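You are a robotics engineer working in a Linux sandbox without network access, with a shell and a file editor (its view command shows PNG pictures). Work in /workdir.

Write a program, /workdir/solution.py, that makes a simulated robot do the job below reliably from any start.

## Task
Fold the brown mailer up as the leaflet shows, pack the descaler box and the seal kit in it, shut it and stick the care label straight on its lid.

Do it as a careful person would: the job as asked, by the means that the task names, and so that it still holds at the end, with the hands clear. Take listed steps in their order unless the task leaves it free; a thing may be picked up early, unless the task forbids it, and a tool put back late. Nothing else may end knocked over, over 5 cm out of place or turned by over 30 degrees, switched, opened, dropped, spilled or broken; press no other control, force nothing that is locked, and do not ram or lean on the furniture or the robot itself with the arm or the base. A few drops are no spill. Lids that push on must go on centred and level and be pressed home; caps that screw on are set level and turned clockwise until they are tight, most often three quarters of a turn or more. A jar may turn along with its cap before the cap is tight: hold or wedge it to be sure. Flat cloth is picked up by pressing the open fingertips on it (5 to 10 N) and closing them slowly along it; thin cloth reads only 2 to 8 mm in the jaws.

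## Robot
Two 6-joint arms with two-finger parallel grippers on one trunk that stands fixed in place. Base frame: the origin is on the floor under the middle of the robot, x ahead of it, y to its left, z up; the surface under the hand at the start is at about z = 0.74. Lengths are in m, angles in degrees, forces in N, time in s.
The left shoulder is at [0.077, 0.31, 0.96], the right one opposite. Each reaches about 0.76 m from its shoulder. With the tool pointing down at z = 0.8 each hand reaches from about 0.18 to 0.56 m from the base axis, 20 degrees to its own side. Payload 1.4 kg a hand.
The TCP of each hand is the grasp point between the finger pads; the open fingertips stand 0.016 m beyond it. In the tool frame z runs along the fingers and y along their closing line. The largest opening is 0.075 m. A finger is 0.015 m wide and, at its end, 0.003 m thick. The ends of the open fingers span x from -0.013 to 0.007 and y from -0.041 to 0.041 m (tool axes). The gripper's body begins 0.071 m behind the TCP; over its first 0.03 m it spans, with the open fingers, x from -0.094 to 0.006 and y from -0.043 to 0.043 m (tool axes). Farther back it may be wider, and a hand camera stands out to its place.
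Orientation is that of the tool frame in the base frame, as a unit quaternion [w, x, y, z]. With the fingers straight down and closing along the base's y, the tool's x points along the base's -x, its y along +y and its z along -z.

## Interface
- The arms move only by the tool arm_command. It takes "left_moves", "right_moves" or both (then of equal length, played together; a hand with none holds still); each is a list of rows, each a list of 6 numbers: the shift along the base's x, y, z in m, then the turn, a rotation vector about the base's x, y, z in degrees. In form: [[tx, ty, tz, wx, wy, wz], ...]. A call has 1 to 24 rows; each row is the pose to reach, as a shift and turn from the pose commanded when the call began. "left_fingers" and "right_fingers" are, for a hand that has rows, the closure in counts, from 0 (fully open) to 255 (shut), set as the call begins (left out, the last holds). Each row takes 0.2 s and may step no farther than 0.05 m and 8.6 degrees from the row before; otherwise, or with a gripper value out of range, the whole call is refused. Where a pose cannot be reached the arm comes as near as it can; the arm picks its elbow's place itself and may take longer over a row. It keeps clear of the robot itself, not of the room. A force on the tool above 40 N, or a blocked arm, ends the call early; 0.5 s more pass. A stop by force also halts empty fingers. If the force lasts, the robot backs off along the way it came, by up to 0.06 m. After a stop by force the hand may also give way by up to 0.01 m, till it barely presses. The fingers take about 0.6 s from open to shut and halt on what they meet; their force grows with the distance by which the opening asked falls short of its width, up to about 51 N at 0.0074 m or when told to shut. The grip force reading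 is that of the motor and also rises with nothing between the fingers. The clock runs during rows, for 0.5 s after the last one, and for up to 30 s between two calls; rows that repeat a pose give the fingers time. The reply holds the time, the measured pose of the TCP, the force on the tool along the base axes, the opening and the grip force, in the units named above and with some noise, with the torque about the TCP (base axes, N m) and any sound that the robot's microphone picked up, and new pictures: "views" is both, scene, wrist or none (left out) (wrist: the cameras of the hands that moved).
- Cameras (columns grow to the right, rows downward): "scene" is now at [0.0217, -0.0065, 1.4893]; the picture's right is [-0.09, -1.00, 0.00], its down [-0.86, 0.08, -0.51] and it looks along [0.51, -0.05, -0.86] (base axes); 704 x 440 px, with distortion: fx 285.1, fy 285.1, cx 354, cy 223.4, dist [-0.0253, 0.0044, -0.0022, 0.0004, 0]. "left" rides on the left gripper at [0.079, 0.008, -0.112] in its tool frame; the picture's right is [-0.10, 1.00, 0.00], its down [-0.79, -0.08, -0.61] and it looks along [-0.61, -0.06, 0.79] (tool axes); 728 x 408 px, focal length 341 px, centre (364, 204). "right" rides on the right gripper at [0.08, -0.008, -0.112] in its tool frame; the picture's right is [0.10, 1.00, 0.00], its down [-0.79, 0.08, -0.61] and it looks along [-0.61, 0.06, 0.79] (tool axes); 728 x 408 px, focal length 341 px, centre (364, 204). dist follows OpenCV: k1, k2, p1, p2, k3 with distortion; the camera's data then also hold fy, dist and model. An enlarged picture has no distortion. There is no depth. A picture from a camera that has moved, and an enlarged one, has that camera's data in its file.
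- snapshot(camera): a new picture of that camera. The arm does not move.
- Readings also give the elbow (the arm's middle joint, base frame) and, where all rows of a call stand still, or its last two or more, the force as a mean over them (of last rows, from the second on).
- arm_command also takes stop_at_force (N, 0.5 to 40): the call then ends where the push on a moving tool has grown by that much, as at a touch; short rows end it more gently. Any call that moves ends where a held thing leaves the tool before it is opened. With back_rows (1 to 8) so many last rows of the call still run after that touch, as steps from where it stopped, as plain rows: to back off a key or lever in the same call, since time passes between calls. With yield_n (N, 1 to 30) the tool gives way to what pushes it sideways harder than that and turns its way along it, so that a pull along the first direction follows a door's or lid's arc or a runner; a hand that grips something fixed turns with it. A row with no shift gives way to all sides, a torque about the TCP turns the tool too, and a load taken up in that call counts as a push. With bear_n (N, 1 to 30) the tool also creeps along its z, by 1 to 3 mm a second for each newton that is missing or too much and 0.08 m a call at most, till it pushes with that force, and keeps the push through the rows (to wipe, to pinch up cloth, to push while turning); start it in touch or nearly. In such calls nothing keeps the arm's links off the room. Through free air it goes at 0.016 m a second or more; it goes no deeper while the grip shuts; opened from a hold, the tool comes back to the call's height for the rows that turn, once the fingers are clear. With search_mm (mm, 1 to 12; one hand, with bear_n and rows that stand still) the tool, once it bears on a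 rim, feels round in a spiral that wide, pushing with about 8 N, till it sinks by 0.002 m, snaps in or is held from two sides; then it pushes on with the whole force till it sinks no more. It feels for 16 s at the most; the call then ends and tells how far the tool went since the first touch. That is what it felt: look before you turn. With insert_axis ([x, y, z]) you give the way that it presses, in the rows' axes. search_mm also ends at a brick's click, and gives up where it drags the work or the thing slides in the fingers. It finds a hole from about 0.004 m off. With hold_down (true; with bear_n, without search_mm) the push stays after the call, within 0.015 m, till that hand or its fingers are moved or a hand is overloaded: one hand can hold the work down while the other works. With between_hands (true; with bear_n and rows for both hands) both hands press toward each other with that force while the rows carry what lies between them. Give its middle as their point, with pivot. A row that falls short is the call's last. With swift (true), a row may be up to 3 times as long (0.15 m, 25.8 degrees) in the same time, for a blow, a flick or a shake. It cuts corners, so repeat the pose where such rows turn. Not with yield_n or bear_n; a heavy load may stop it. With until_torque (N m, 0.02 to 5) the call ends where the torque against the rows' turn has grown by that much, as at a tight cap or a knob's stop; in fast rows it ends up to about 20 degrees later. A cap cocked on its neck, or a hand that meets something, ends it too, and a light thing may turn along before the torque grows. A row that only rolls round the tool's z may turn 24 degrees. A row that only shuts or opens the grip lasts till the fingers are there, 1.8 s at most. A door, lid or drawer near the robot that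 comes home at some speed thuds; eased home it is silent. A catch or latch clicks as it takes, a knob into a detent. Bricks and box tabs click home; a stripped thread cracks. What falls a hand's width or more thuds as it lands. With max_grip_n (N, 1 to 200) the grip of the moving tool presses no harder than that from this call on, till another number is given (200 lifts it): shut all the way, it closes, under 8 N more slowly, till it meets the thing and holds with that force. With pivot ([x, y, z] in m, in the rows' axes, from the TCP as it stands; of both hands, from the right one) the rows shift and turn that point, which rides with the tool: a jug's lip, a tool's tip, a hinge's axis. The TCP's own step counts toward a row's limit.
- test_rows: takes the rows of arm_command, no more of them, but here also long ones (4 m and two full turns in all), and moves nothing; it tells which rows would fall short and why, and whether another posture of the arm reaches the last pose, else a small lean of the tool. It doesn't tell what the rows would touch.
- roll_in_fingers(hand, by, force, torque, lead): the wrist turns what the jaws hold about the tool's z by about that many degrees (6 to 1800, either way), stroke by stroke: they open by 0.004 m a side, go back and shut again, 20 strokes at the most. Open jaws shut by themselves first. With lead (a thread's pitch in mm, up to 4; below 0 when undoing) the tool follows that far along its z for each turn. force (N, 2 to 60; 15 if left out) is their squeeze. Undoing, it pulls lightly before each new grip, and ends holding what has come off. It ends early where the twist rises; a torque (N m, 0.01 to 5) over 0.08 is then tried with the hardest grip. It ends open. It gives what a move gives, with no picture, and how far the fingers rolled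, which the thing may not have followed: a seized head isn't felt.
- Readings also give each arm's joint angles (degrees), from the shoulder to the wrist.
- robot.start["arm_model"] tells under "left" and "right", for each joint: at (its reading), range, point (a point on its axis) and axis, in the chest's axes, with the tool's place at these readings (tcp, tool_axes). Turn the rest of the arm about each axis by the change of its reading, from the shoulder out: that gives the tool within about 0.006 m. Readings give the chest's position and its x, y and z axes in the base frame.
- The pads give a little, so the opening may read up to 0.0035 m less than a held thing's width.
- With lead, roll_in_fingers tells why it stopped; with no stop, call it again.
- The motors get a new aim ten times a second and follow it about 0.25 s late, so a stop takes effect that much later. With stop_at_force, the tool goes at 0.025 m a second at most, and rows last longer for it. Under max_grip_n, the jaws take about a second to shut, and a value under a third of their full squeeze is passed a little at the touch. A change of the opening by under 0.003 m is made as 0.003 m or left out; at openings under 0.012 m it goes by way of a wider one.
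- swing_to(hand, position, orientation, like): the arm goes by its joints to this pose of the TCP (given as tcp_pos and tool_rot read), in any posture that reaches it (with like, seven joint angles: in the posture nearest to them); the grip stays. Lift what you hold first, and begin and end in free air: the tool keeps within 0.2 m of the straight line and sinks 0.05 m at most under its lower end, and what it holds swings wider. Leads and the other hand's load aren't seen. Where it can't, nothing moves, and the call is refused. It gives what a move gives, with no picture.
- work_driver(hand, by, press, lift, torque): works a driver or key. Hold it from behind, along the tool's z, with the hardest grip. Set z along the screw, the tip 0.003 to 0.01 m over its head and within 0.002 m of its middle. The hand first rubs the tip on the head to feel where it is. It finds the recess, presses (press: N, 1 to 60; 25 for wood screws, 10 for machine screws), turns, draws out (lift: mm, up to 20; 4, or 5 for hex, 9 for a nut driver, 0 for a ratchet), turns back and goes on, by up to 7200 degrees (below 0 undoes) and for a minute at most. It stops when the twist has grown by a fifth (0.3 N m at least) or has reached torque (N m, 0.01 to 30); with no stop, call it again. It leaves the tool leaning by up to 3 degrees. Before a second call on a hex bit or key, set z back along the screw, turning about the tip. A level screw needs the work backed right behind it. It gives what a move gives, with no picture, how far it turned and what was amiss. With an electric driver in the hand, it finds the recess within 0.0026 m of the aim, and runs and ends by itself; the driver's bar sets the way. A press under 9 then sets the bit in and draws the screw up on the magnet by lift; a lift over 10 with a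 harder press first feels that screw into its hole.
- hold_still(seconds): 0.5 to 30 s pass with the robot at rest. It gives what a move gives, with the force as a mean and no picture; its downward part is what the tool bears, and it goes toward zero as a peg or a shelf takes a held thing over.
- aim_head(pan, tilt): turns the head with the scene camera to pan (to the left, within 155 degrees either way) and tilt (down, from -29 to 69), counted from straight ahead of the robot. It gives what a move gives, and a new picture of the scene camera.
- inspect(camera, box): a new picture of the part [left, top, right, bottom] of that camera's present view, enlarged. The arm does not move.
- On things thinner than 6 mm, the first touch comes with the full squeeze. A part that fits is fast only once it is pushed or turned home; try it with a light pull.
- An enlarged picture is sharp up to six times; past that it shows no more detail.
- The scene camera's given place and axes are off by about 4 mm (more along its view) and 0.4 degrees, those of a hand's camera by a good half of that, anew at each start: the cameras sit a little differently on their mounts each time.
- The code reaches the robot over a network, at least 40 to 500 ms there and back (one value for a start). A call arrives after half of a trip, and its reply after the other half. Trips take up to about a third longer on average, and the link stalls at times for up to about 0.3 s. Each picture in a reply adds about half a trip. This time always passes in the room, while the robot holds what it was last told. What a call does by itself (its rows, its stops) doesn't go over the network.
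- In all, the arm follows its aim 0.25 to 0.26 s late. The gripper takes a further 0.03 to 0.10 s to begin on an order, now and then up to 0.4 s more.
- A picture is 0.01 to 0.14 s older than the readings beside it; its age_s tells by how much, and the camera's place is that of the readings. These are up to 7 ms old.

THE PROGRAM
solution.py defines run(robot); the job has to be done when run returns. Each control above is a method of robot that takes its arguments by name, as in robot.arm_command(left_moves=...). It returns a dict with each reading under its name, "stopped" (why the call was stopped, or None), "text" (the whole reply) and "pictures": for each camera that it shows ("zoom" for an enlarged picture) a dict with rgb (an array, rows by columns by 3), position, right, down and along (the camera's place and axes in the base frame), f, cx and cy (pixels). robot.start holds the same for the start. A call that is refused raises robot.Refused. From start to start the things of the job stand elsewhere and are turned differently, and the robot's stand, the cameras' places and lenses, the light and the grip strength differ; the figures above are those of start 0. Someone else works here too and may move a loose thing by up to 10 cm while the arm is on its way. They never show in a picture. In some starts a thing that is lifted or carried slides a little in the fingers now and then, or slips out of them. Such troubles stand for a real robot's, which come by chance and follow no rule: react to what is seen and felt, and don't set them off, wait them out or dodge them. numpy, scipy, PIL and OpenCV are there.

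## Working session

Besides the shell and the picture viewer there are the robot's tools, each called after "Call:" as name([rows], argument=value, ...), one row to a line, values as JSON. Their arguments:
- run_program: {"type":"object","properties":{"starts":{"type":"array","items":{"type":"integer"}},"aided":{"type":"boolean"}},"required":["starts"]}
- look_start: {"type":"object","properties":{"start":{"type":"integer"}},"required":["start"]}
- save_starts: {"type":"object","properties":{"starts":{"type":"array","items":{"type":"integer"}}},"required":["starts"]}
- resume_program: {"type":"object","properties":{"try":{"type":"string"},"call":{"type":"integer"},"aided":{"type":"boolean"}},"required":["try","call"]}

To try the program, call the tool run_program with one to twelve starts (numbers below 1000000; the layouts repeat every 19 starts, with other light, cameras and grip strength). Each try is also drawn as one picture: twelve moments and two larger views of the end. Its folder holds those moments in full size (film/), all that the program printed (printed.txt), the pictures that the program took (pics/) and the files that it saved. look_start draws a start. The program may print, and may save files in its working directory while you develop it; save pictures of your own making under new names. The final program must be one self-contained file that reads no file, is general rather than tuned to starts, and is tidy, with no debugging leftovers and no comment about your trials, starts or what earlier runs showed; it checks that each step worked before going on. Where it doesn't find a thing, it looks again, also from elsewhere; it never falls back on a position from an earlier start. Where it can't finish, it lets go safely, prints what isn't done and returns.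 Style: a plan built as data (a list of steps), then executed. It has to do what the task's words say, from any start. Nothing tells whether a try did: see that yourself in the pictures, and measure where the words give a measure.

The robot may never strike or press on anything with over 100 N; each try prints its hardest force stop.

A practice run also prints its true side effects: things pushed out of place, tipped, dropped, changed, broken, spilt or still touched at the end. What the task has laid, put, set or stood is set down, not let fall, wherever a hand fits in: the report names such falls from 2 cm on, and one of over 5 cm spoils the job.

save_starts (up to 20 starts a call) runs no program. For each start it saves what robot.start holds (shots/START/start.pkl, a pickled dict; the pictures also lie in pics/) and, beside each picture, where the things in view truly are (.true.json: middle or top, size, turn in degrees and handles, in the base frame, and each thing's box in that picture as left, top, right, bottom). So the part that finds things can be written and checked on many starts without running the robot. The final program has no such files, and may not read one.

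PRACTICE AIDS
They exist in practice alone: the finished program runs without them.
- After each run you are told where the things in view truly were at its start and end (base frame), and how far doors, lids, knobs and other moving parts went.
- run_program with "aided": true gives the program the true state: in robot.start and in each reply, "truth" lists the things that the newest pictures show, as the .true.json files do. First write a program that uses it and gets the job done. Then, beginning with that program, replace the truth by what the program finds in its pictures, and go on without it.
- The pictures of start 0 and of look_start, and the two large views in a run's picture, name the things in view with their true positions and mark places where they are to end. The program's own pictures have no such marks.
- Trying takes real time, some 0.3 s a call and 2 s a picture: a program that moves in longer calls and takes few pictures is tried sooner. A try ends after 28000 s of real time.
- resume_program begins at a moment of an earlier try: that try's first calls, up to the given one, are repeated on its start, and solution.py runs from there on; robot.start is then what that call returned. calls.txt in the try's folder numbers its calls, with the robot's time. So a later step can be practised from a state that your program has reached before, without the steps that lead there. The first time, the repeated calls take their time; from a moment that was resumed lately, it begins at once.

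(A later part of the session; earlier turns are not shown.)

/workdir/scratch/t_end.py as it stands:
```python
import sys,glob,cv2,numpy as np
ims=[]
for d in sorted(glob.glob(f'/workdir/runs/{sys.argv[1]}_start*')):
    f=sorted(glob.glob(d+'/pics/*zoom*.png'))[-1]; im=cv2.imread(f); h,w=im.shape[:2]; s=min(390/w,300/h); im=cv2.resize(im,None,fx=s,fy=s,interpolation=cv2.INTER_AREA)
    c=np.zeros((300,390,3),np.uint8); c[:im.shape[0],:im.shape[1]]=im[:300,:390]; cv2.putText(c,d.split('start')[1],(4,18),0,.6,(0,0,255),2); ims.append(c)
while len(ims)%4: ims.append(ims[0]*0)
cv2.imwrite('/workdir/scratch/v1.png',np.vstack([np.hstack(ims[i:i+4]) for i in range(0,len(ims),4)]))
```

Call:
run_program(starts=[847,866,885,904,770,789,774,775,785,769,773,778])

```text
start 847: the program ran to its end; ended at 1390 s after 580 calls; force stops 0; side effects: none; picture: runs/138_start847/film.png
truly, at the start (base frame, m): brown mailer middle [0.279, 0.106, 0.741], turned -106.0 degrees; descaler box middle [0.337, 0.342, 0.758], turned -89.0 degrees; brown mailer inside top [0.283, 0.105, 0.742], turned -106.0 degrees; seal kit middle [0.421, 0.347, 0.758], turned -84.0 degrees; care label middle [0.308, -0.315, 0.815], turned -71.0 degrees; brown mailer right outer wall middle [0.249, 0.001, 0.741], turned to -0.0 degrees (shut 90.0, open 0.0); brown mailer right wall top middle [0.241, -0.03, 0.741], turned to -0.0 degrees (shut 90.0, open 0.0); brown mailer right back ear middle [0.323, -0.008, 0.741], turned to -0.0 degrees (shut 90.0, open 0.0); brown mailer right inner wall middle [0.232, -0.059, 0.741], turned to -0.0 degrees (shut 90.0, open 0.0); brown mailer right front ear middle [0.182, 0.032, 0.741], turned to 0.0 degrees (shut 90.0, open 0.0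); brown mailer right lid wing middle [0.397, -0.025, 0.741], turned to -0.0 degrees (shut 90.0, open 0.0); brown mailer back wall middle [0.352, 0.086, 0.741], turned to -0.0 degrees (shut 90.0, open 0.0); brown mailer front wall middle [0.207, 0.127, 0.741], turned to 0.0 degrees (shut 90.0, open 0.0); brown mailer lid middle [0.423, 0.066, 0.741], turned to -0.0 degrees (shut 90.0, open 0.0); care set board middle [0.379, 0.344, 0.745], turned -87.0 degrees; brown mailer left inner wall middle [0.326, 0.272, 0.741], turned to -0.0 degrees (shut 90.0, open 0.0)
truly, at the end (base frame, m): brown mailer middle [0.418, 0.037, 0.741], turned -79.0 degrees; seal kit middle [0.415, 0.065, 0.751], turned -169.0 degrees; care label middle [0.421, 0.015, 0.798], turned -80.0 degrees; care set board middle [0.373, 0.382, 0.744], turned -87.0 degrees; label feeder middle [0.365, -0.296, 0.777], turned -71.0 degrees; trim ring middle [0.481, 0.52, 0.758], turned -90.0 degrees; trim ring middle [0.481, 0.59, 0.758], turned -90.0 degrees; panel dial middle [0.529, 0.52, 0.756], turned -90.0 degrees; panel dial rack middle [0.521, 0.555, 0.749], turned -90.0 degrees; panel dial middle [0.529, 0.59, 0.756], turned -90.0 degrees; display bezel middle [0.569, 0.555, 0.753], turned -90.0 degrees; brown mailer left wall top middle [0.403, 0.114, 0.799], turned to 94.3 degrees (shut 90.0, open 0.0); brown mailer left front ear middle [0.377, 0.109, 0.768], turned to 89.9 degrees (shut 90.0, open 0.0); brown mailer left outer wall middle [0.402, 0.116, 0.77], turned to 89.6 degrees (shut 90.0, open 0.0); brown mailer left inner wall middle [0.403, 0.111, 0.77], turned to 85.0 degrees (shut 90.0, open 0.0); brown mailer left lid wing middle [0.405, 0.105, 0.776], turned to 97.6 degrees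 (shut 90.0, open 0.0)
truly, parts that move: brown mailer right outer wall turns from 90 (shut) to 0 (open) degrees: -0 at the start, -0.6 to 90.5 on the way, 89.6 at the end; brown mailer right wall top turns from 90 (shut) to 0 (open) degrees: -0 at the start, -0 to 102.5 on the way, 95.1 at the end; brown mailer right back ear turns from 90 (shut) to 0 (open) degrees: -0 at the start, -12.9 to 166.2 on the way, 89.4 at the end; brown mailer right inner wall turns from 90 (shut) to 0 (open) degrees: -0 at the start, -0 to 109.6 on the way, 84.1 at the end; brown mailer right front ear turns from 90 (shut) to 0 (open) degrees: 0 at the start, -20.7 to 172 on the way, 89.4 at the end; brown mailer right lid wing turns from 90 (shut) to 0 (open) degrees: -0 at the start, -37.1 to 172 on the way, 97.6 at the end; brown mailer back wall turns from 90 (shut) to 0 (open) degrees: -0 at the start, -0.1 to 147.1 on the way, 91.1 at the end; brown mailer front wall turns from 90 (shut) to 0 (open) degrees: 0 at the start, 0 to 150.2 on the way, 89.3 at the end
The mailer is folded, packed, shut and labelled.

start 866: the program ran to its end; ended at 1357 s after 546 calls; force stops 0; side effects: none; picture: runs/138_start866/film.png
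truly, at the start (base frame, m): brown mailer middle [0.279, 0.106, 0.741], turned -106.0 degrees; descaler box middle [0.337, 0.342, 0.758], turned -89.0 degrees; brown mailer inside top [0.283, 0.105, 0.742], turned -106.0 degrees; seal kit middle [0.421, 0.347, 0.758], turned -84.0 degrees; care label middle [0.308, -0.315, 0.815], turned -71.0 degrees; brown mailer right outer wall middle [0.249, 0.001, 0.741], turned to -0.0 degrees (shut 90.0, open 0.0); brown mailer right wall top middle [0.241, -0.03, 0.741], turned to -0.0 degrees (shut 90.0, open 0.0); brown mailer right back ear middle [0.323, -0.008, 0.741], turned to -0.0 degrees (shut 90.0, open 0.0); brown mailer right inner wall middle [0.232, -0.059, 0.741], turned to -0.0 degrees (shut 90.0, open 0.0); brown mailer right front ear middle [0.182, 0.032, 0.741], turned to 0.0 degrees (shut 90.0, open 0.0); brown mailer right lid wing middle [0.397, -0.025, 0.741], turned to -0.0 degrees (shut 90.0, open 0.0); brown mailer back wall middle [0.352, 0.086, 0.741], turned to -0.0 degrees (shut 90.0, open 0.0); brown mailer front wall middle [0.207, 0.127, 0.741], turned to 0.0 degrees (shut 90.0, open 0.0); brown mailer lid middle [0.423, 0.066, 0.741], turned to -0.0 degrees (shut 90.0, open 0.0); brown mailer left inner wall middle [0.326, 0.272, 0.741], turned to -0.0 degrees (shut 90.0, open 0.0); brown mailer left wall top middle [0.318, 0.242, 0.741], turned to -0.1 degrees (shut 90.0, open 0.0)
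truly, at the end (base frame, m): brown mailer middle [0.4, 0.041, 0.741], turned -77.0 degrees; seal kit middle [0.395, 0.068, 0.751], turned -168.0 degrees; care label middle [0.404, 0.021, 0.798], turned -79.0 degrees; care set board middle [0.375, 0.387, 0.744], turned -87.0 degrees; label feeder middle [0.365, -0.296, 0.777], turned -71.0 degrees; trim ring middle [0.481, 0.52, 0.758], turned -90.0 degrees; trim ring middle [0.481, 0.59, 0.758], turned -90.0 degrees; panel dial middle [0.529, 0.52, 0.756], turned -90.0 degrees; panel dial rack middle [0.521, 0.555, 0.749], turned -90.0 degrees; panel dial middle [0.529, 0.59, 0.756], turned -90.0 degrees; display bezel middle [0.569, 0.555, 0.753], turned -90.0 degrees; brown mailer left wall top middle [0.383, 0.118, 0.799], turned to 95.0 degrees (shut 90.0, open 0.0); brown mailer left outer wall middle [0.383, 0.12, 0.77], turned to 89.6 degrees (shut 90.0, open 0.0); brown mailer left front ear middle [0.357, 0.112, 0.768], turned to 89.9 degrees (shut 90.0, open 0.0); brown mailer left inner wall middle [0.384, 0.115, 0.77], turned to 84.3 degrees (shut 90.0, open 0.0); brown mailer left lid wing middle [0.386, 0.109, 0.776], turned to 97.7 degrees (shut 90.0, open 0.0)
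truly, parts that move: brown mailer right outer wall turns from 90 (shut) to 0 (open) degrees: -0 at the start, -0.1 to 90.5 on the way, 89.6 at the end; brown mailer right wall top turns from 90 (shut) to 0 (open) degrees: -0 at the start, -0 to 102.6 on the way, 94.7 at the end; brown mailer right back ear turns from 90 (shut) to 0 (open) degrees: -0 at the start, -29.1 to 167.6 on the way, 89.9 at the end; brown mailer right inner wall turns from 90 (shut) to 0 (open) degrees: -0 at the start, -0 to 111.7 on the way, 84.5 at the end; brown mailer right front ear turns from 90 (shut) to 0 (open) degrees: 0 at the start, -22.8 to 170.6 on the way, 89.5 at the end; brown mailer right lid wing turns from 90 (shut) to 0 (open) degrees: -0 at the start, -37.1 to 171.9 on the way, 97.5 at the end; brown mailer back wall turns from 90 (shut) to 0 (open) degrees: -0 at the start, -0.2 to 153.5 on the way, 91.1 at the end; brown mailer front wall turns from 90 (shut) to 0 (open) degrees: 0 at the start, 0 to 151 on the way, 89.3 at the end
The mailer is folded, packed, shut and labelled.

start 885: the program ran to its end; ended at 1320 s after 540 calls; force stops 0; side effects: none; picture: runs/138_start885/film.png
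truly, at the start (base frame, m): brown mailer middle [0.279, 0.106, 0.741], turned -106.0 degrees; descaler box middle [0.337, 0.342, 0.758], turned -89.0 degrees; brown mailer inside top [0.283, 0.105, 0.742], turned -106.0 degrees; seal kit middle [0.421, 0.347, 0.758], turned -84.0 degrees; care label middle [0.308, -0.315, 0.815], turned -71.0 degrees; brown mailer right wall top middle [0.241, -0.03, 0.741], turned to -0.0 degrees (shut 90.0, open 0.0); brown mailer right inner wall middle [0.232, -0.059, 0.741], turned to -0.0 degrees (shut 90.0, open 0.0); brown mailer right outer wall middle [0.249, 0.001, 0.741], turned to -0.0 degrees (shut 90.0, open 0.0); brown mailer right back ear middle [0.323, -0.008, 0.741], turned to -0.0 degrees (shut 90.0, open 0.0); brown mailer right front ear middle [0.182, 0.032, 0.741], turned to 0.0 degrees (shut 90.0, open 0.0); brown mailer right lid wing middle [0.397, -0.025, 0.741], turned to -0.0 degrees (shut 90.0, open 0.0); brown mailer back wall middle [0.352, 0.086, 0.741], turned to -0.0 degrees (shut 90.0, open 0.0); brown mailer left wall top middle [0.318, 0.242, 0.741], turned to -0.1 degrees (shut 90.0, open 0.0); brown mailer left inner wall middle [0.326, 0.272, 0.741], turned to -0.0 degrees (shut 90.0, open 0.0); brown mailer left outer wall middle [0.309, 0.212, 0.741], turned to 0.0 degrees (shut 90.0, open 0.0); brown mailer left front ear middle [0.236, 0.221, 0.741], turned to -0.0 degrees (shut 90.0, open 0.0)
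truly, at the end (base frame, m): brown mailer middle [0.404, 0.039, 0.741], turned -77.0 degrees; seal kit middle [0.4, 0.066, 0.751], turned -167.0 degrees; care label middle [0.408, 0.022, 0.798], turned -79.0 degrees; care set board middle [0.374, 0.38, 0.744], turned -87.0 degrees; label feeder middle [0.365, -0.296, 0.777], turned -71.0 degrees; trim ring middle [0.481, 0.52, 0.758], turned -90.0 degrees; trim ring middle [0.481, 0.59, 0.758], turned -90.0 degrees; panel dial middle [0.529, 0.52, 0.756], turned -90.0 degrees; panel dial rack middle [0.521, 0.555, 0.749], turned -90.0 degrees; panel dial middle [0.529, 0.59, 0.756], turned -90.0 degrees; display bezel middle [0.569, 0.555, 0.753], turned -90.0 degrees; brown mailer left wall top middle [0.386, 0.116, 0.799], turned to 95.0 degrees (shut 90.0, open 0.0); brown mailer left outer wall middle [0.386, 0.118, 0.77], turned to 89.6 degrees (shut 90.0, open 0.0); brown mailer left front ear middle [0.36, 0.109, 0.768], turned to 89.9 degrees (shut 90.0, open 0.0); brown mailer left inner wall middle [0.387, 0.113, 0.77], turned to 84.3 degrees (shut 90.0, open 0.0); brown mailer left lid wing middle [0.389, 0.107, 0.776], turned to 97.7 degrees (shut 90.0, open 0.0)
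truly, parts that move: brown mailer right wall top turns from 90 (shut) to 0 (open) degrees: -0 at the start, -0 to 102.4 on the way, 89.4 at the end; brown mailer right inner wall turns from 90 (shut) to 0 (open) degrees: -0 at the start, -0 to 109.2 on the way, 89.9 at the end; brown mailer right outer wall turns from 90 (shut) to 0 (open) degrees: -0 at the start, -0.5 to 90.5 on the way, 89.6 at the end; brown mailer right back ear turns from 90 (shut) to 0 (open) degrees: -0 at the start, -29.5 to 166.6 on the way, 89.9 at the end; brown mailer right front ear turns from 90 (shut) to 0 (open) degrees: 0 at the start, -20.2 to 168.8 on the way, 89.8 at the end; brown mailer right lid wing turns from 90 (shut) to 0 (open) degrees: -0 at the start, -37.7 to 172 on the way, 97.6 at the end; brown mailer back wall turns from 90 (shut) to 0 (open) degrees: -0 at the start, -0.1 to 153.5 on the way, 91.1 at the end; brown mailer left wall top turns from 90 (shut) to 0 (open) degrees: -0.1 at the start, -0.1 to 99 on the way, 95 at the end
The mailer is folded, packed, shut and labelled.

start 904: the program ran to its end; ended at 1543 s after 592 calls; force stops 0; side effects: none; picture: runs/138_start904/film.png
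truly, at the start (base frame, m): brown mailer middle [0.279, 0.106, 0.741], turned -106.0 degrees; descaler box middle [0.337, 0.342, 0.758], turned -89.0 degrees; brown mailer inside top [0.283, 0.105, 0.742], turned -106.0 degrees; seal kit middle [0.421, 0.347, 0.758], turned -84.0 degrees; care label middle [0.308, -0.315, 0.815], turned -71.0 degrees; brown mailer right wall top middle [0.241, -0.03, 0.741], turned to -0.0 degrees (shut 90.0, open 0.0); brown mailer right inner wall middle [0.232, -0.059, 0.741], turned to -0.0 degrees (shut 90.0, open 0.0); brown mailer right outer wall middle [0.249, 0.001, 0.741], turned to -0.0 degrees (shut 90.0, open 0.0); brown mailer right back ear middle [0.323, -0.008, 0.741], turned to -0.0 degrees (shut 90.0, open 0.0); brown mailer left wall top middle [0.318, 0.242, 0.741], turned to -0.1 degrees (shut 90.0, open 0.0); brown mailer left inner wall middle [0.326, 0.272, 0.741], turned to -0.0 degrees (shut 90.0, open 0.0); brown mailer left outer wall middle [0.309, 0.212, 0.741], turned to 0.0 degrees (shut 90.0, open 0.0); brown mailer right front ear middle [0.182, 0.032, 0.741], turned to 0.0 degrees (shut 90.0, open 0.0); brown mailer right lid wing middle [0.397, -0.025, 0.741], turned to -0.0 degrees (shut 90.0, open 0.0); brown mailer left front ear middle [0.236, 0.221, 0.741], turned to -0.0 degrees (shut 90.0, open 0.0); care set board middle [0.379, 0.344, 0.745], turned -87.0 degrees
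truly, at the end (base frame, m): brown mailer middle [0.404, 0.037, 0.741], turned -78.0 degrees; seal kit middle [0.4, 0.064, 0.751], turned -169.0 degrees; care label middle [0.407, 0.018, 0.798], turned -79.0 degrees; care set board middle [0.372, 0.386, 0.744], turned -87.0 degrees; label feeder middle [0.365, -0.296, 0.777], turned -71.0 degrees; trim ring middle [0.481, 0.52, 0.758], turned -90.0 degrees; trim ring middle [0.481, 0.59, 0.758], turned -90.0 degrees; panel dial middle [0.529, 0.52, 0.756], turned -90.0 degrees; panel dial rack middle [0.521, 0.555, 0.749], turned -90.0 degrees; panel dial middle [0.529, 0.59, 0.756], turned -90.0 degrees; display bezel middle [0.569, 0.555, 0.753], turned -90.0 degrees; brown mailer left wall top middle [0.388, 0.115, 0.799], turned to 96.0 degrees (shut 90.0, open 0.0); brown mailer left outer wall middle [0.388, 0.117, 0.77], turned to 89.6 degrees (shut 90.0, open 0.0); brown mailer left front ear middle [0.362, 0.109, 0.768], turned to 89.9 degrees (shut 90.0, open 0.0); brown mailer left inner wall middle [0.389, 0.112, 0.77], turned to 83.3 degrees (shut 90.0, open 0.0); brown mailer left lid wing middle [0.39, 0.106, 0.776], turned to 98.2 degrees (shut 90.0, open 0.0)
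truly, parts that move: brown mailer right wall top turns from 90 (shut) to 0 (open) degrees: -0 at the start, -0.2 to 103.6 on the way, 94.7 at the end; brown mailer right inner wall turns from 90 (shut) to 0 (open) degrees: -0 at the start, -0 to 111 on the way, 84.6 at the end; brown mailer right outer wall turns from 90 (shut) to 0 (open) degrees: -0 at the start, -0.2 to 90.5 on the way, 89.6 at the end; brown mailer right back ear turns from 90 (shut) to 0 (open) degrees: -0 at the start, -13.2 to 157.7 on the way, 89.4 at the end; brown mailer left wall top turns from 90 (shut) to 0 (open) degrees: -0.1 at the start, -0.1 to 96.9 on the way, 96 at the end; brown mailer left inner wall turns from 90 (shut) to 0 (open) degrees: -0 at the start, -0 to 110 on the way, 83.3 at the end; brown mailer left outer wall turns from 90 (shut) to 0 (open) degrees: 0 at the start, -0.5 to 90.7 on the way, 89.6 at the end; brown mailer right front ear turns from 90 (shut) to 0 (open) degrees: 0 at the start, -23.2 to 148.6 on the way, 89.4 at the end
The mailer is folded, packed, shut and labelled.

start 770: the program ran to its end; ended at 1416 s after 527 calls; force stops 0; side effects: none; picture: runs/138_start770/film.png
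truly, at the start (base frame, m): brown mailer middle [0.319, -0.005, 0.741], turned -75.0 degrees; descaler box middle [0.353, 0.281, 0.757], turned -157.0 degrees; brown mailer inside top [0.323, -0.004, 0.742], turned -75.0 degrees; seal kit middle [0.389, 0.205, 0.757], turned -152.0 degrees; care label middle [0.416, -0.363, 0.815], turned -79.0 degrees; brown mailer left wall top middle [0.282, 0.132, 0.741], turned to -0.0 degrees (shut 90.0, open 0.0); brown mailer left inner wall middle [0.274, 0.161, 0.741], turned to -0.0 degrees (shut 90.0, open 0.0); brown mailer left outer wall middle [0.29, 0.101, 0.741], turned to -0.0 degrees (shut 90.0, open 0.0); brown mailer left back ear middle [0.364, 0.109, 0.741], turned to 0.0 degrees (shut 90.0, open 0.0); brown mailer right front ear middle [0.274, -0.119, 0.741], turned to -0.0 degrees (shut 90.0, open 0.0); brown mailer right outer wall middle [0.348, -0.111, 0.741], turned to -0.0 degrees (shut 90.0, open 0.0); brown mailer right wall top middle [0.356, -0.141, 0.741], turned to -0.0 degrees (shut 90.0, open 0.0); brown mailer right inner wall middle [0.364, -0.171, 0.741], turned to -0.0 degrees (shut 90.0, open 0.0); brown mailer left front ear middle [0.223, 0.071, 0.741], turned to -0.0 degrees (shut 90.0, open 0.0); care set board middle [0.371, 0.243, 0.744], turned -154.0 degrees; brown mailer left lid wing middle [0.439, 0.125, 0.741], turned to 0.0 degrees (shut 90.0, open 0.0)
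truly, at the end (base frame, m): brown mailer middle [0.415, -0.033, 0.741], turned -80.0 degrees; seal kit middle [0.414, -0.005, 0.751], turned -170.0 degrees; care label middle [0.421, -0.052, 0.798], turned -79.0 degrees; trim ring middle [0.481, 0.49, 0.758], turned -90.0 degrees; trim ring middle [0.481, 0.42, 0.758], turned -90.0 degrees; label feeder middle [0.475, -0.352, 0.777], turned -79.0 degrees; care set board middle [0.359, 0.273, 0.744], turned -155.0 degrees; panel dial rack middle [0.521, 0.455, 0.749], turned -90.0 degrees; panel dial middle [0.529, 0.49, 0.756], turned -90.0 degrees; panel dial middle [0.529, 0.42, 0.756], turned -90.0 degrees; display bezel middle [0.569, 0.455, 0.753], turned -90.0 degrees; brown mailer right front ear middle [0.403, -0.115, 0.768], turned to 89.8 degrees (shut 90.0, open 0.0); brown mailer right wall top middle [0.429, -0.111, 0.799], turned to 88.3 degrees (shut 90.0, open 0.0); fascia middle [0.641, 0.55, 0.76], turned -90.0 degrees; brown mailer right outer wall middle [0.429, -0.113, 0.77], turned to 89.6 degrees (shut 90.0, open 0.0); brown mailer right inner wall middle [0.429, -0.108, 0.771], turned to 91.0 degrees (shut 90.0, open 0.0)
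truly, parts that move: brown mailer left wall top turns from 90 (shut) to 0 (open) degrees: -0 at the start, -0 to 98.6 on the way, 88.7 at the end; brown mailer left inner wall turns from 90 (shut) to 0 (open) degrees: -0 at the start, -0 to 110.3 on the way, 90.6 at the end; brown mailer left outer wall turns from 90 (shut) to 0 (open) degrees: -0 at the start, -0.6 to 90.6 on the way, 89.6 at the end; brown mailer left back ear turns from 90 (shut) to 0 (open) degrees: 0 at the start, -29 to 170 on the way, 90 at the end; brown mailer right front ear turns from 90 (shut) to 0 (open) degrees: -0 at the start, -27.6 to 166.2 on the way, 89.8 at the end; brown mailer right outer wall turns from 90 (shut) to 0 (open) degrees: -0 at the start, -0.1 to 90.5 on the way, 89.6 at the end; brown mailer right wall top turns from 90 (shut) to 0 (open) degrees: -0 at the start, -0 to 102.7 on the way, 88.3 at the end; brown mailer right inner wall turns from 90 (shut) to 0 (open) degrees: -0 at the start, -0 to 108.8 on the way, 91 at the end
The mailer is folded, packed, shut and labelled.

start 789: the program ran to its end; ended at 1329 s after 536 calls; force stops 0; side effects: none; picture: runs/138_start789/film.png
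truly, at the start (base frame, m): brown mailer middle [0.319, -0.005, 0.741], turned -75.0 degrees; descaler box middle [0.353, 0.281, 0.757], turned -157.0 degrees; brown mailer inside top [0.323, -0.004, 0.742], turned -75.0 degrees; seal kit middle [0.389, 0.205, 0.757], turned -152.0 degrees; care label middle [0.416, -0.363, 0.815], turned -79.0 degrees; brown mailer right front ear middle [0.274, -0.119, 0.741], turned to -0.0 degrees (shut 90.0, open 0.0); brown mailer right outer wall middle [0.348, -0.111, 0.741], turned to -0.0 degrees (shut 90.0, open 0.0); brown mailer right wall top middle [0.356, -0.141, 0.741], turned to -0.0 degrees (shut 90.0, open 0.0); brown mailer right inner wall middle [0.364, -0.171, 0.741], turned to -0.0 degrees (shut 90.0, open 0.0); brown mailer right back ear middle [0.415, -0.08, 0.741], turned to 0.0 degrees (shut 90.0, open 0.0); brown mailer front wall middle [0.247, -0.024, 0.741], turned to 0.0 degrees (shut 90.0, open 0.0); brown mailer back wall middle [0.392, 0.015, 0.741], turned to -0.0 degrees (shut 90.0, open 0.0); brown mailer left inner wall middle [0.274, 0.161, 0.741], turned to -0.0 degrees (shut 90.0, open 0.0); brown mailer left wall top middle [0.282, 0.132, 0.741], turned to -0.0 degrees (shut 90.0, open 0.0); brown mailer right lid wing middle [0.488, -0.056, 0.741], turned to 0.0 degrees (shut 90.0, open 0.0); brown mailer left outer wall middle [0.29, 0.101, 0.741], turned to -0.0 degrees (shut 90.0, open 0.0)
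truly, at the end (base frame, m): brown mailer middle [0.409, -0.024, 0.741], turned -77.0 degrees; seal kit middle [0.403, 0.003, 0.751], turned -167.0 degrees; care label middle [0.414, -0.041, 0.798], turned -77.0 degrees; trim ring middle [0.481, 0.49, 0.758], turned -90.0 degrees; trim ring middle [0.481, 0.42, 0.758], turned -90.0 degrees; label feeder middle [0.475, -0.352, 0.777], turned -79.0 degrees; care set board middle [0.359, 0.272, 0.744], turned -155.0 degrees; panel dial rack middle [0.521, 0.455, 0.749], turned -90.0 degrees; panel dial middle [0.529, 0.49, 0.756], turned -90.0 degrees; panel dial middle [0.529, 0.42, 0.756], turned -90.0 degrees; display bezel middle [0.569, 0.455, 0.753], turned -90.0 degrees; fascia middle [0.641, 0.55, 0.76], turned -90.0 degrees; brown mailer right front ear middle [0.401, -0.107, 0.768], turned to 89.9 degrees (shut 90.0, open 0.0); brown mailer right wall top middle [0.427, -0.101, 0.799], turned to 95.3 degrees (shut 90.0, open 0.0); brown mailer right outer wall middle [0.428, -0.103, 0.77], turned to 89.6 degrees (shut 90.0, open 0.0); brown mailer right inner wall middle [0.426, -0.098, 0.77], turned to 84.0 degrees (shut 90.0, open 0.0)
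truly, parts that move: brown mailer right front ear turns from 90 (shut) to 0 (open) degrees: -0 at the start, -28.5 to 172 on the way, 89.9 at the end; brown mailer right outer wall turns from 90 (shut) to 0 (open) degrees: -0 at the start, -0.3 to 90.5 on the way, 89.6 at the end; brown mailer right wall top turns from 90 (shut) to 0 (open) degrees: -0 at the start, -0 to 102.3 on the way, 95.3 at the end; brown mailer right inner wall turns from 90 (shut) to 0 (open) degrees: -0 at the start, -0 to 109.6 on the way, 84 at the end; brown mailer right back ear turns from 90 (shut) to 0 (open) degrees: 0 at the start, -19.8 to 167 on the way, 89.9 at the end; brown mailer front wall turns from 90 (shut) to 0 (open) degrees: 0 at the start, 0 to 153.7 on the way, 89.3 at the end; brown mailer back wall turns from 90 (shut) to 0 (open) degrees: -0 at the start, -0 to 149.5 on the way, 91.1 at the end; brown mailer left inner wall turns from 90 (shut) to 0 (open) degrees: -0 at the start, -0 to 106.5 on the way, 85.5 at the end
The mailer is folded, packed, shut and labelled.

start 774: the program ran to its end; ended at 1191 s after 488 calls; force stops 0; side effects: none; picture: runs/138_start774/film.png
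truly, at the start (base frame, m): brown mailer middle [0.319, -0.082, 0.741], turned -91.0 degrees; descaler box middle [0.352, 0.183, 0.757], turned -109.0 degrees; brown mailer inside top [0.323, -0.082, 0.742], turned -91.0 degrees; seal kit middle [0.433, 0.159, 0.757], turned -104.0 degrees; care label middle [0.389, -0.513, 0.815], turned -55.0 degrees; brown mailer left front ear middle [0.248, 0.018, 0.741], turned to -0.0 degrees (shut 90.0, open 0.0); brown mailer right inner wall middle [0.316, -0.253, 0.741], turned to -0.0 degrees (shut 90.0, open 0.0); brown mailer left outer wall middle [0.321, 0.028, 0.741], turned to -0.0 degrees (shut 90.0, open 0.0); brown mailer left wall top middle [0.322, 0.06, 0.741], turned to -0.0 degrees (shut 90.0, open 0.0); brown mailer right wall top middle [0.316, -0.223, 0.741], turned to -0.0 degrees (shut 90.0, open 0.0); brown mailer left inner wall middle [0.323, 0.09, 0.741], turned to -0.0 degrees (shut 90.0, open 0.0); brown mailer right outer wall middle [0.317, -0.192, 0.741], turned to -0.0 degrees (shut 90.0, open 0.0); brown mailer right back ear middle [0.39, -0.181, 0.741], turned to 0.0 degrees (shut 90.0, open 0.0); brown mailer front wall middle [0.245, -0.08, 0.741], turned to 0.0 degrees (shut 90.0, open 0.0); brown mailer left back ear middle [0.394, 0.015, 0.741], turned to 0.0 degrees (shut 90.0, open 0.0); brown mailer right front ear middle [0.244, -0.178, 0.741], turned to -0.0 degrees (shut 90.0, open 0.0)
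truly, at the end (base frame, m): brown mailer middle [0.406, -0.083, 0.741], turned -70.0 degrees; brown mailer inside top [0.409, -0.081, 0.742], turned -70.0 degrees; seal kit middle [0.396, -0.059, 0.751], turned 19.0 degrees; care label middle [0.416, -0.103, 0.798], turned -71.0 degrees; label feeder middle [0.438, -0.478, 0.777], turned -55.0 degrees; trim ring middle [0.481, 0.39, 0.758], turned -90.0 degrees; trim ring middle [0.481, 0.32, 0.758], turned -90.0 degrees; panel dial middle [0.529, 0.39, 0.756], turned -90.0 degrees; panel dial rack middle [0.521, 0.355, 0.749], turned -90.0 degrees; panel dial middle [0.529, 0.32, 0.756], turned -90.0 degrees; display bezel middle [0.569, 0.355, 0.753], turned -90.0 degrees; brown mailer right front ear middle [0.407, -0.166, 0.768], turned to 89.8 degrees (shut 90.0, open 0.0); care set board middle [0.392, 0.171, 0.744], turned -107.0 degrees; brown mailer right wall top middle [0.432, -0.157, 0.799], turned to 87.8 degrees (shut 90.0, open 0.0); brown mailer right outer wall middle [0.433, -0.159, 0.77], turned to 89.6 degrees (shut 90.0, open 0.0); brown mailer right inner wall middle [0.431, -0.154, 0.771], turned to 91.4 degrees (shut 90.0, open 0.0)
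truly, parts that move: brown mailer left front ear turns from 90 (shut) to 0 (open) degrees: -0 at the start, -49.7 to 166.5 on the way, 89.8 at the end; brown mailer right inner wall turns from 90 (shut) to 0 (open) degrees: -0 at the start, -0 to 109.4 on the way, 91.4 at the end; brown mailer left outer wall turns from 90 (shut) to 0 (open) degrees: -0 at the start, -0.2 to 90.6 on the way, 89.6 at the end; brown mailer left wall top turns from 90 (shut) to 0 (open) degrees: -0 at the start, -0 to 102.2 on the way, 94.9 at the end; brown mailer right wall top turns from 90 (shut) to 0 (open) degrees: -0 at the start, -0 to 102.5 on the way, 87.8 at the end; brown mailer left inner wall turns from 90 (shut) to 0 (open) degrees: -0 at the start, -0 to 107.2 on the way, 84.3 at the end; brown mailer right outer wall turns from 90 (shut) to 0 (open) degrees: -0 at the start, -0.1 to 90.4 on the way, 89.6 at the end; brown mailer right back ear turns from 90 (shut) to 0 (open) degrees: 0 at the start, -27.6 to 169.8 on the way, 90 at the end
The mailer is folded, packed, shut and labelled.

start 775: the program ran to its end; ended at 1244 s after 501 calls; force stops 0; side effects: none; picture: runs/138_start775/film.png
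truly, at the start (base frame, m): brown mailer middle [0.385, -0.165, 0.741], turned -69.0 degrees; descaler box middle [0.429, 0.181, 0.757], turned -11.0 degrees; brown mailer inside top [0.389, -0.163, 0.742], turned -69.0 degrees; seal kit middle [0.441, 0.264, 0.757], turned -6.0 degrees; care label middle [0.463, -0.465, 0.815], turned -91.0 degrees; brown mailer front wall middle [0.315, -0.191, 0.741], turned to 0.0 degrees (shut 90.0, open 0.0); brown mailer right front ear middle [0.351, -0.283, 0.741], turned to -0.0 degrees (shut 90.0, open 0.0); brown mailer left inner wall middle [0.324, -0.004, 0.741], turned to -0.0 degrees (shut 90.0, open 0.0); brown mailer right outer wall middle [0.424, -0.268, 0.741], turned to -0.0 degrees (shut 90.0, open 0.0); brown mailer left front ear middle [0.282, -0.099, 0.741], turned to -0.0 degrees (shut 90.0, open 0.0); brown mailer left wall top middle [0.335, -0.033, 0.741], turned to -0.0 degrees (shut 90.0, open 0.0); brown mailer back wall middle [0.455, -0.138, 0.741], turned to -0.0 degrees (shut 90.0, open 0.0); brown mailer right wall top middle [0.435, -0.297, 0.741], turned to -0.0 degrees (shut 90.0, open 0.0); brown mailer left outer wall middle [0.346, -0.062, 0.741], turned to -0.0 degrees (shut 90.0, open 0.0); brown mailer right back ear middle [0.488, -0.231, 0.741], turned to 0.0 degrees (shut 90.0, open 0.0); care set board middle [0.435, 0.222, 0.744], turned -8.0 degrees
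truly, at the end (base frame, m): brown mailer middle [0.409, -0.083, 0.741], turned -81.0 degrees; seal kit middle [0.406, -0.055, 0.751], turned 9.0 degrees; care label middle [0.415, -0.104, 0.798], turned -82.0 degrees; label feeder middle [0.523, -0.467, 0.777], turned -91.0 degrees; care set board middle [0.435, 0.222, 0.744], turned -8.0 degrees; trim ring middle [0.581, 0.39, 0.758], turned -90.0 degrees; brown mailer right wall top middle [0.421, -0.161, 0.799], turned to 88.0 degrees (shut 90.0, open 0.0); brown mailer right front ear middle [0.394, -0.164, 0.768], turned to 89.8 degrees (shut 90.0, open 0.0); brown mailer right outer wall middle [0.421, -0.163, 0.77], turned to 89.6 degrees (shut 90.0, open 0.0); brown mailer right inner wall middle [0.42, -0.158, 0.771], turned to 91.3 degrees (shut 90.0, open 0.0); trim ring middle [0.581, 0.32, 0.758], turned -90.0 degrees; brown mailer right lid wing middle [0.42, -0.151, 0.776], turned to 97.7 degrees (shut 90.0, open 0.0); panel dial middle [0.629, 0.39, 0.756], turned -90.0 degrees; panel dial rack middle [0.621, 0.355, 0.749], turned -90.0 degrees; panel dial middle [0.629, 0.32, 0.756], turned -90.0 degrees; brown mailer front wall middle [0.363, -0.09, 0.77], turned to 89.3 degrees (shut 90.0, open 0.0)
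truly, parts that move: brown mailer front wall turns from 90 (shut) to 0 (open) degrees: 0 at the start, 0 to 155.5 on the way, 89.3 at the end; brown mailer right front ear turns from 90 (shut) to 0 (open) degrees: -0 at the start, -36.5 to 167.6 on the way, 89.8 at the end; brown mailer left inner wall turns from 90 (shut) to 0 (open) degrees: -0 at the start, -0 to 110.1 on the way, 84.5 at the end; brown mailer right outer wall turns from 90 (shut) to 0 (open) degrees: -0 at the start, -0.1 to 90.5 on the way, 89.6 at the end; brown mailer left front ear turns from 90 (shut) to 0 (open) degrees: -0 at the start, -36.6 to 170.4 on the way, 89.9 at the end; brown mailer left wall top turns from 90 (shut) to 0 (open) degrees: -0 at the start, -0 to 100.4 on the way, 94.8 at the end; brown mailer back wall turns from 90 (shut) to 0 (open) degrees: -0 at the start, -0 to 153 on the way, 91.1 at the end; brown mailer right wall top turns from 90 (shut) to 0 (open) degrees: -0 at the start, -0 to 102.9 on the way, 88 at the end
The mailer is folded, packed, shut and labelled.

start 785: the program ran to its end; ended at 1155 s after 481 calls; force stops 0; side effects: none; picture: runs/138_start785/film.png
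truly, at the start (base frame, m): brown mailer middle [0.416, 0.016, 0.741], turned -106.0 degrees; descaler box middle [0.398, 0.265, 0.758], turned -105.0 degrees; brown mailer inside top [0.42, 0.015, 0.742], turned -106.0 degrees; seal kit middle [0.48, 0.248, 0.758], turned -100.0 degrees; care label middle [0.523, -0.354, 0.815], turned -107.0 degrees; brown mailer right inner wall middle [0.369, -0.15, 0.741], turned to -0.0 degrees (shut 90.0, open 0.0); brown mailer right front ear middle [0.319, -0.059, 0.741], turned to 0.0 degrees (shut 90.0, open 0.0); brown mailer right wall top middle [0.377, -0.12, 0.741], turned to -0.0 degrees (shut 90.0, open 0.0); brown mailer right outer wall middle [0.386, -0.09, 0.741], turned to 0.0 degrees (shut 90.0, open 0.0); brown mailer right back ear middle [0.459, -0.099, 0.741], turned to 0.0 degrees (shut 90.0, open 0.0); brown mailer left front ear middle [0.372, 0.13, 0.741], turned to -0.0 degrees (shut 90.0, open 0.0); brown mailer front wall middle [0.344, 0.036, 0.741], turned to 0.0 degrees (shut 90.0, open 0.0); brown mailer left outer wall middle [0.446, 0.122, 0.741], turned to 0.1 degrees (shut 90.0, open 0.0); brown mailer left wall top middle [0.454, 0.152, 0.741], turned to -0.1 degrees (shut 90.0, open 0.0); brown mailer left inner wall middle [0.462, 0.181, 0.741], turned to -0.1 degrees (shut 90.0, open 0.0); brown mailer back wall middle [0.488, -0.005, 0.741], turned to -0.0 degrees (shut 90.0, open 0.0)
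truly, at the end (base frame, m): brown mailer middle [0.399, -0.03, 0.741], turned -74.0 degrees; seal kit middle [0.393, -0.002, 0.751], turned -164.0 degrees; care label middle [0.406, -0.05, 0.798], turned -75.0 degrees; care set board middle [0.444, 0.281, 0.744], turned -103.0 degrees; trim ring middle [0.581, 0.49, 0.758], turned -90.0 degrees; trim ring middle [0.581, 0.42, 0.758], turned -90.0 degrees; label feeder middle [0.58, -0.372, 0.777], turned -107.0 degrees; panel dial rack middle [0.621, 0.455, 0.749], turned -90.0 degrees; panel dial middle [0.629, 0.49, 0.756], turned -90.0 degrees; panel dial middle [0.629, 0.42, 0.756], turned -90.0 degrees; brown mailer right front ear middle [0.395, -0.112, 0.768], turned to 89.9 degrees (shut 90.0, open 0.0); brown mailer right wall top middle [0.421, -0.105, 0.799], turned to 92.1 degrees (shut 90.0, open 0.0); brown mailer right outer wall middle [0.421, -0.108, 0.77], turned to 89.6 degrees (shut 90.0, open 0.0); brown mailer right inner wall middle [0.42, -0.103, 0.771], turned to 87.2 degrees (shut 90.0, open 0.0); brown mailer right lid wing middle [0.419, -0.097, 0.776], turned to 96.3 degrees (shut 90.0, open 0.0); display bezel middle [0.669, 0.455, 0.753], turned -90.0 degrees
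truly, parts that move: brown mailer right inner wall turns from 90 (shut) to 0 (open) degrees: -0 at the start, -0 to 107.3 on the way, 87.2 at the end; brown mailer right front ear turns from 90 (shut) to 0 (open) degrees: 0 at the start, -30 to 172 on the way, 89.9 at the end; brown mailer right wall top turns from 90 (shut) to 0 (open) degrees: -0 at the start, -0 to 102.8 on the way, 92.1 at the end; brown mailer right outer wall turns from 90 (shut) to 0 (open) degrees: 0 at the start, -0.2 to 90.5 on the way, 89.6 at the end; brown mailer right back ear turns from 90 (shut) to 0 (open) degrees: 0 at the start, -29.5 to 167.5 on the way, 90 at the end; brown mailer left front ear turns from 90 (shut) to 0 (open) degrees: -0 at the start, -30 to 172 on the way, 89.9 at the end; brown mailer front wall turns from 90 (shut) to 0 (open) degrees: 0 at the start, 0 to 154 on the way, 89.3 at the end; brown mailer left outer wall turns from 90 (shut) to 0 (open) degrees: 0.1 at the start, -0.2 to 90.5 on the way, 89.6 at the end
The mailer is folded, packed, shut and labelled.

start 769: the program ran to its end; ended at 1329 s after 533 calls; force stops 0; side effects: none; picture: runs/138_start769/film.png
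truly, at the start (base frame, m): brown mailer middle [0.472, -0.019, 0.741], turned 130.0 degrees; descaler box middle [0.483, 0.251, 0.757], turned 53.0 degrees; brown mailer inside top [0.469, -0.022, 0.742], turned 130.0 degrees; seal kit middle [0.414, 0.298, 0.757], turned 58.0 degrees; care label middle [0.521, -0.323, 0.815], turned -98.0 degrees; brown mailer tuck flap middle [0.304, -0.161, 0.741], turned to -0.0 degrees (shut 90.0, open 0.0); brown mailer lid middle [0.358, -0.115, 0.741], turned to -0.0 degrees (shut 90.0, open 0.0); brown mailer right inner wall middle [0.361, 0.112, 0.741], turned to -0.0 degrees (shut 90.0, open 0.0); brown mailer right lid wing middle [0.298, -0.044, 0.741], turned to 0.0 degrees (shut 90.0, open 0.0); brown mailer right wall top middle [0.381, 0.089, 0.741], turned to -0.0 degrees (shut 90.0, open 0.0); brown mailer left lid wing middle [0.419, -0.187, 0.741], turned to 0.0 degrees (shut 90.0, open 0.0); brown mailer back wall middle [0.415, -0.068, 0.741], turned to -0.0 degrees (shut 90.0, open 0.0); care set board middle [0.449, 0.274, 0.744], turned 56.0 degrees; brown mailer right outer wall middle [0.401, 0.065, 0.741], turned to -0.0 degrees (shut 90.0, open 0.0); brown mailer right front ear middle [0.465, 0.103, 0.741], turned to -0.0 degrees (shut 90.0, open 0.0); brown mailer right back ear middle [0.353, 0.009, 0.741], turned to 0.0 degrees (shut 90.0, open 0.0)
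truly, at the end (base frame, m): brown mailer middle [0.388, 0.013, 0.741], turned -75.0 degrees; seal kit middle [0.387, 0.037, 0.751], turned 16.0 degrees; care label middle [0.392, -0.004, 0.798], turned -75.0 degrees; care set board middle [0.449, 0.274, 0.744], turned 56.0 degrees; trim ring middle [0.581, 0.49, 0.758], turned -90.0 degrees; trim ring middle [0.581, 0.42, 0.758], turned -90.0 degrees; label feeder middle [0.58, -0.331, 0.777], turned -98.0 degrees; panel dial rack middle [0.621, 0.455, 0.749], turned -90.0 degrees; panel dial middle [0.629, 0.49, 0.756], turned -90.0 degrees; panel dial middle [0.629, 0.42, 0.756], turned -90.0 degrees; brown mailer left wall top middle [0.368, 0.089, 0.799], turned to 94.8 degrees (shut 90.0, open 0.0); brown mailer left outer wall middle [0.367, 0.091, 0.77], turned to 89.6 degrees (shut 90.0, open 0.0); brown mailer left front ear middle [0.342, 0.082, 0.768], turned to 89.8 degrees (shut 90.0, open 0.0); brown mailer left inner wall middle [0.369, 0.086, 0.77], turned to 84.4 degrees (shut 90.0, open 0.0); brown mailer left lid wing middle [0.371, 0.08, 0.776], turned to 97.7 degrees (shut 90.0, open 0.0); display bezel middle [0.669, 0.455, 0.753], turned -90.0 degrees
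truly, parts that move: brown mailer tuck flap turns from 90 (shut) to 0 (open) degrees: -0 at the start, -3.3 to 114.2 on the way, 88.1 at the end; brown mailer lid turns from 90 (shut) to 0 (open) degrees: -0 at the start, -8.1 to 91.5 on the way, 91.5 at the end; brown mailer right inner wall turns from 90 (shut) to 0 (open) degrees: -0 at the start, -0 to 109.5 on the way, 87.7 at the end; brown mailer right lid wing turns from 90 (shut) to 0 (open) degrees: 0 at the start, -37.6 to 172 on the way, 97.9 at the end; brown mailer right wall top turns from 90 (shut) to 0 (open) degrees: -0 at the start, -0 to 103.2 on the way, 91.6 at the end; brown mailer left lid wing turns from 90 (shut) to 0 (open) degrees: 0 at the start, -4.5 to 171.9 on the way, 97.7 at the end; brown mailer back wall turns from 90 (shut) to 0 (open) degrees: -0 at the start, -0.1 to 149.3 on the way, 91.1 at the end; brown mailer right outer wall turns from 90 (shut) to 0 (open) degrees: -0 at the start, -0.2 to 90.5 on the way, 89.6 at the end
The mailer is folded, packed, shut and labelled.

start 773: the program ran to its end; ended at 1375 s after 540 calls; force stops 0; side effects: none; picture: runs/138_start773/film.png
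truly, at the start (base frame, m): brown mailer middle [0.328, -0.147, 0.741], turned -115.0 degrees; descaler box middle [0.488, 0.153, 0.757], turned 42.0 degrees; brown mailer inside top [0.331, -0.149, 0.742], turned -115.0 degrees; seal kit middle [0.429, 0.213, 0.757], turned 47.0 degrees; care label middle [0.475, -0.423, 0.815], turned -80.0 degrees; brown mailer right outer wall middle [0.281, -0.247, 0.741], turned to -0.0 degrees (shut 90.0, open 0.0); brown mailer right wall top middle [0.267, -0.275, 0.741], turned to -0.0 degrees (shut 90.0, open 0.0); brown mailer right back ear middle [0.352, -0.267, 0.741], turned to 0.0 degrees (shut 90.0, open 0.0); brown mailer right inner wall middle [0.254, -0.303, 0.741], turned to -0.0 degrees (shut 90.0, open 0.0); brown mailer right front ear middle [0.22, -0.205, 0.741], turned to -0.0 degrees (shut 90.0, open 0.0); brown mailer left front ear middle [0.303, -0.027, 0.741], turned to -0.0 degrees (shut 90.0, open 0.0); brown mailer back wall middle [0.396, -0.179, 0.741], turned to -0.0 degrees (shut 90.0, open 0.0); brown mailer right lid wing middle [0.423, -0.296, 0.741], turned to 0.0 degrees (shut 90.0, open 0.0); brown mailer front wall middle [0.26, -0.115, 0.741], turned to 0.0 degrees (shut 90.0, open 0.0); brown mailer left inner wall middle [0.401, 0.008, 0.741], turned to -0.0 degrees (shut 90.0, open 0.0); brown mailer left wall top middle [0.388, -0.019, 0.741], turned to -0.0 degrees (shut 90.0, open 0.0)
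truly, at the end (base frame, m): brown mailer middle [0.398, -0.058, 0.741], turned -74.0 degrees; seal kit middle [0.394, -0.03, 0.751], turned 15.0 degrees; care label middle [0.405, -0.08, 0.798], turned -75.0 degrees; trim ring middle [0.531, 0.39, 0.758], turned -90.0 degrees; label feeder middle [0.534, -0.413, 0.777], turned -80.0 degrees; trim ring middle [0.531, 0.32, 0.758], turned -90.0 degrees; panel dial middle [0.579, 0.39, 0.756], turned -90.0 degrees; panel dial rack middle [0.571, 0.355, 0.749], turned -90.0 degrees; panel dial middle [0.579, 0.32, 0.756], turned -90.0 degrees; care set board middle [0.458, 0.183, 0.744], turned 45.0 degrees; brown mailer right front ear middle [0.393, -0.141, 0.768], turned to 89.9 degrees (shut 90.0, open 0.0); brown mailer right wall top middle [0.419, -0.134, 0.799], turned to 94.7 degrees (shut 90.0, open 0.0); display bezel middle [0.619, 0.355, 0.753], turned -90.0 degrees; brown mailer right outer wall middle [0.419, -0.136, 0.77], turned to 89.6 degrees (shut 90.0, open 0.0); brown mailer right inner wall middle [0.418, -0.131, 0.77], turned to 84.6 degrees (shut 90.0, open 0.0); brown mailer right lid wing middle [0.417, -0.125, 0.776], turned to 97.9 degrees (shut 90.0, open 0.0)
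truly, parts that move: brown mailer right outer wall turns from 90 (shut) to 0 (open) degrees: -0 at the start, -0.2 to 90.4 on the way, 89.6 at the end; brown mailer right wall top turns from 90 (shut) to 0 (open) degrees: -0 at the start, -0 to 103 on the way, 94.7 at the end; brown mailer right back ear turns from 90 (shut) to 0 (open) degrees: 0 at the start, -28 to 167.8 on the way, 90 at the end; brown mailer right inner wall turns from 90 (shut) to 0 (open) degrees: -0 at the start, -0 to 109 on the way, 84.6 at the end; brown mailer right front ear turns from 90 (shut) to 0 (open) degrees: -0 at the start, -32.3 to 172 on the way, 89.9 at the end; brown mailer left front ear turns from 90 (shut) to 0 (open) degrees: -0 at the start, -32.4 to 171.3 on the way, 89.9 at the end; brown mailer back wall turns from 90 (shut) to 0 (open) degrees: -0 at the start, -0 to 153.2 on the way, 91.1 at the end; brown mailer right lid wing turns from 90 (shut) to 0 (open) degrees: 0 at the start, -37.2 to 172 on the way, 97.9 at the end
The mailer is folded, packed, shut and labelled.

start 778: the program ran to its end; ended at 1384 s after 520 calls; force stops 0; side effects: none; picture: runs/138_start778/film.png
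truly, at the start (base frame, m): brown mailer middle [0.341, -0.009, 0.741], turned -100.0 degrees; descaler box middle [0.336, 0.233, 0.759], turned 49.0 degrees; brown mailer inside top [0.345, -0.009, 0.742], turned -100.0 degrees; seal kit middle [0.27, 0.285, 0.758], turned 54.0 degrees; care label middle [0.313, -0.463, 0.815], turned -55.0 degrees; brown mailer left inner wall middle [0.372, 0.16, 0.741], turned to -0.0 degrees (shut 90.0, open 0.0); brown mailer right inner wall middle [0.31, -0.178, 0.741], turned to 0.0 degrees (shut 90.0, open 0.0); brown mailer right wall top middle [0.316, -0.148, 0.741], turned to 0.0 degrees (shut 90.0, open 0.0); brown mailer left wall top middle [0.366, 0.13, 0.741], turned to -0.1 degrees (shut 90.0, open 0.0); brown mailer right outer wall middle [0.321, -0.117, 0.741], turned to -0.0 degrees (shut 90.0, open 0.0); brown mailer right back ear middle [0.395, -0.118, 0.741], turned to -0.0 degrees (shut 90.0, open 0.0); brown mailer left outer wall middle [0.361, 0.1, 0.741], turned to -0.0 degrees (shut 90.0, open 0.0); care set board middle [0.303, 0.259, 0.745], turned 52.0 degrees; brown mailer left front ear middle [0.287, 0.101, 0.741], turned to 0.0 degrees (shut 90.0, open 0.0); brown mailer left back ear middle [0.431, 0.075, 0.741], turned to -0.0 degrees (shut 90.0, open 0.0); brown mailer right front ear middle [0.251, -0.092, 0.741], turned to -0.0 degrees (shut 90.0, open 0.0)
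truly, at the end (base frame, m): brown mailer middle [0.409, -0.057, 0.741], turned -77.0 degrees; seal kit middle [0.406, -0.028, 0.751], turned 12.0 degrees; care label middle [0.412, -0.076, 0.798], turned -77.0 degrees; label feeder middle [0.362, -0.428, 0.777], turned -55.0 degrees; care set board middle [0.279, 0.278, 0.744], turned 52.0 degrees; trim ring middle [0.481, 0.44, 0.758], turned -90.0 degrees; trim ring middle [0.481, 0.37, 0.758], turned -90.0 degrees; panel dial middle [0.529, 0.44, 0.756], turned -90.0 degrees; panel dial rack middle [0.521, 0.405, 0.749], turned -90.0 degrees; panel dial middle [0.529, 0.37, 0.756], turned -90.0 degrees; display bezel middle [0.569, 0.405, 0.753], turned -90.0 degrees; brown mailer right front ear middle [0.4, -0.139, 0.768], turned to 89.9 degrees (shut 90.0, open 0.0); brown mailer right wall top middle [0.426, -0.134, 0.799], turned to 90.8 degrees (shut 90.0, open 0.0); brown mailer right outer wall middle [0.427, -0.136, 0.77], turned to 89.6 degrees (shut 90.0, open 0.0); fascia middle [0.641, 0.5, 0.76], turned -90.0 degrees; brown mailer right inner wall middle [0.426, -0.131, 0.771], turned to 88.4 degrees (shut 90.0, open 0.0)
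truly, parts that move: brown mailer left inner wall turns from 90 (shut) to 0 (open) degrees: -0 at the start, -0 to 107.3 on the way, 84.3 at the end; brown mailer right inner wall turns from 90 (shut) to 0 (open) degrees: 0 at the start, 0 to 110.7 on the way, 88.4 at the end; brown mailer right wall top turns from 90 (shut) to 0 (open) degrees: 0 at the start, 0 to 102.9 on the way, 90.8 at the end; brown mailer left wall top turns from 90 (shut) to 0 (open) degrees: -0.1 at the start, -0.1 to 99.6 on the way, 94.9 at the end; brown mailer right outer wall turns from 90 (shut) to 0 (open) degrees: -0 at the start, -0.4 to 90.5 on the way, 89.6 at the end; brown mailer right back ear turns from 90 (shut) to 0 (open) degrees: -0 at the start, -14.5 to 168 on the way, 90 at the end; brown mailer left outer wall turns from 90 (shut) to 0 (open) degrees: -0 at the start, -0.5 to 90.7 on the way, 89.6 at the end; brown mailer left front ear turns from 90 (shut) to 0 (open) degrees: 0 at the start, -30 to 171.9 on the way, 89.9 at the end
The mailer is folded, packed, shut and labelled.
```

```bash
cd /workdir; cp solution.py scratch/solution_final_138.py; cp -r src scratch/src_bak_138; python3 scratch/t_end.py 138; grep -c "Trying again" runs/138_start*/printed.txt
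```

```text
runs/138_start769/printed.txt:0
runs/138_start770/printed.txt:0
runs/138_start773/printed.txt:0
runs/138_start774/printed.txt:0
runs/138_start775/printed.txt:0
runs/138_start778/printed.txt:0
runs/138_start785/printed.txt:0
runs/138_start789/printed.txt:0
runs/138_start847/printed.txt:0
runs/138_start866/printed.txt:0
runs/138_start885/printed.txt:0
runs/138_start904/printed.txt:0
```

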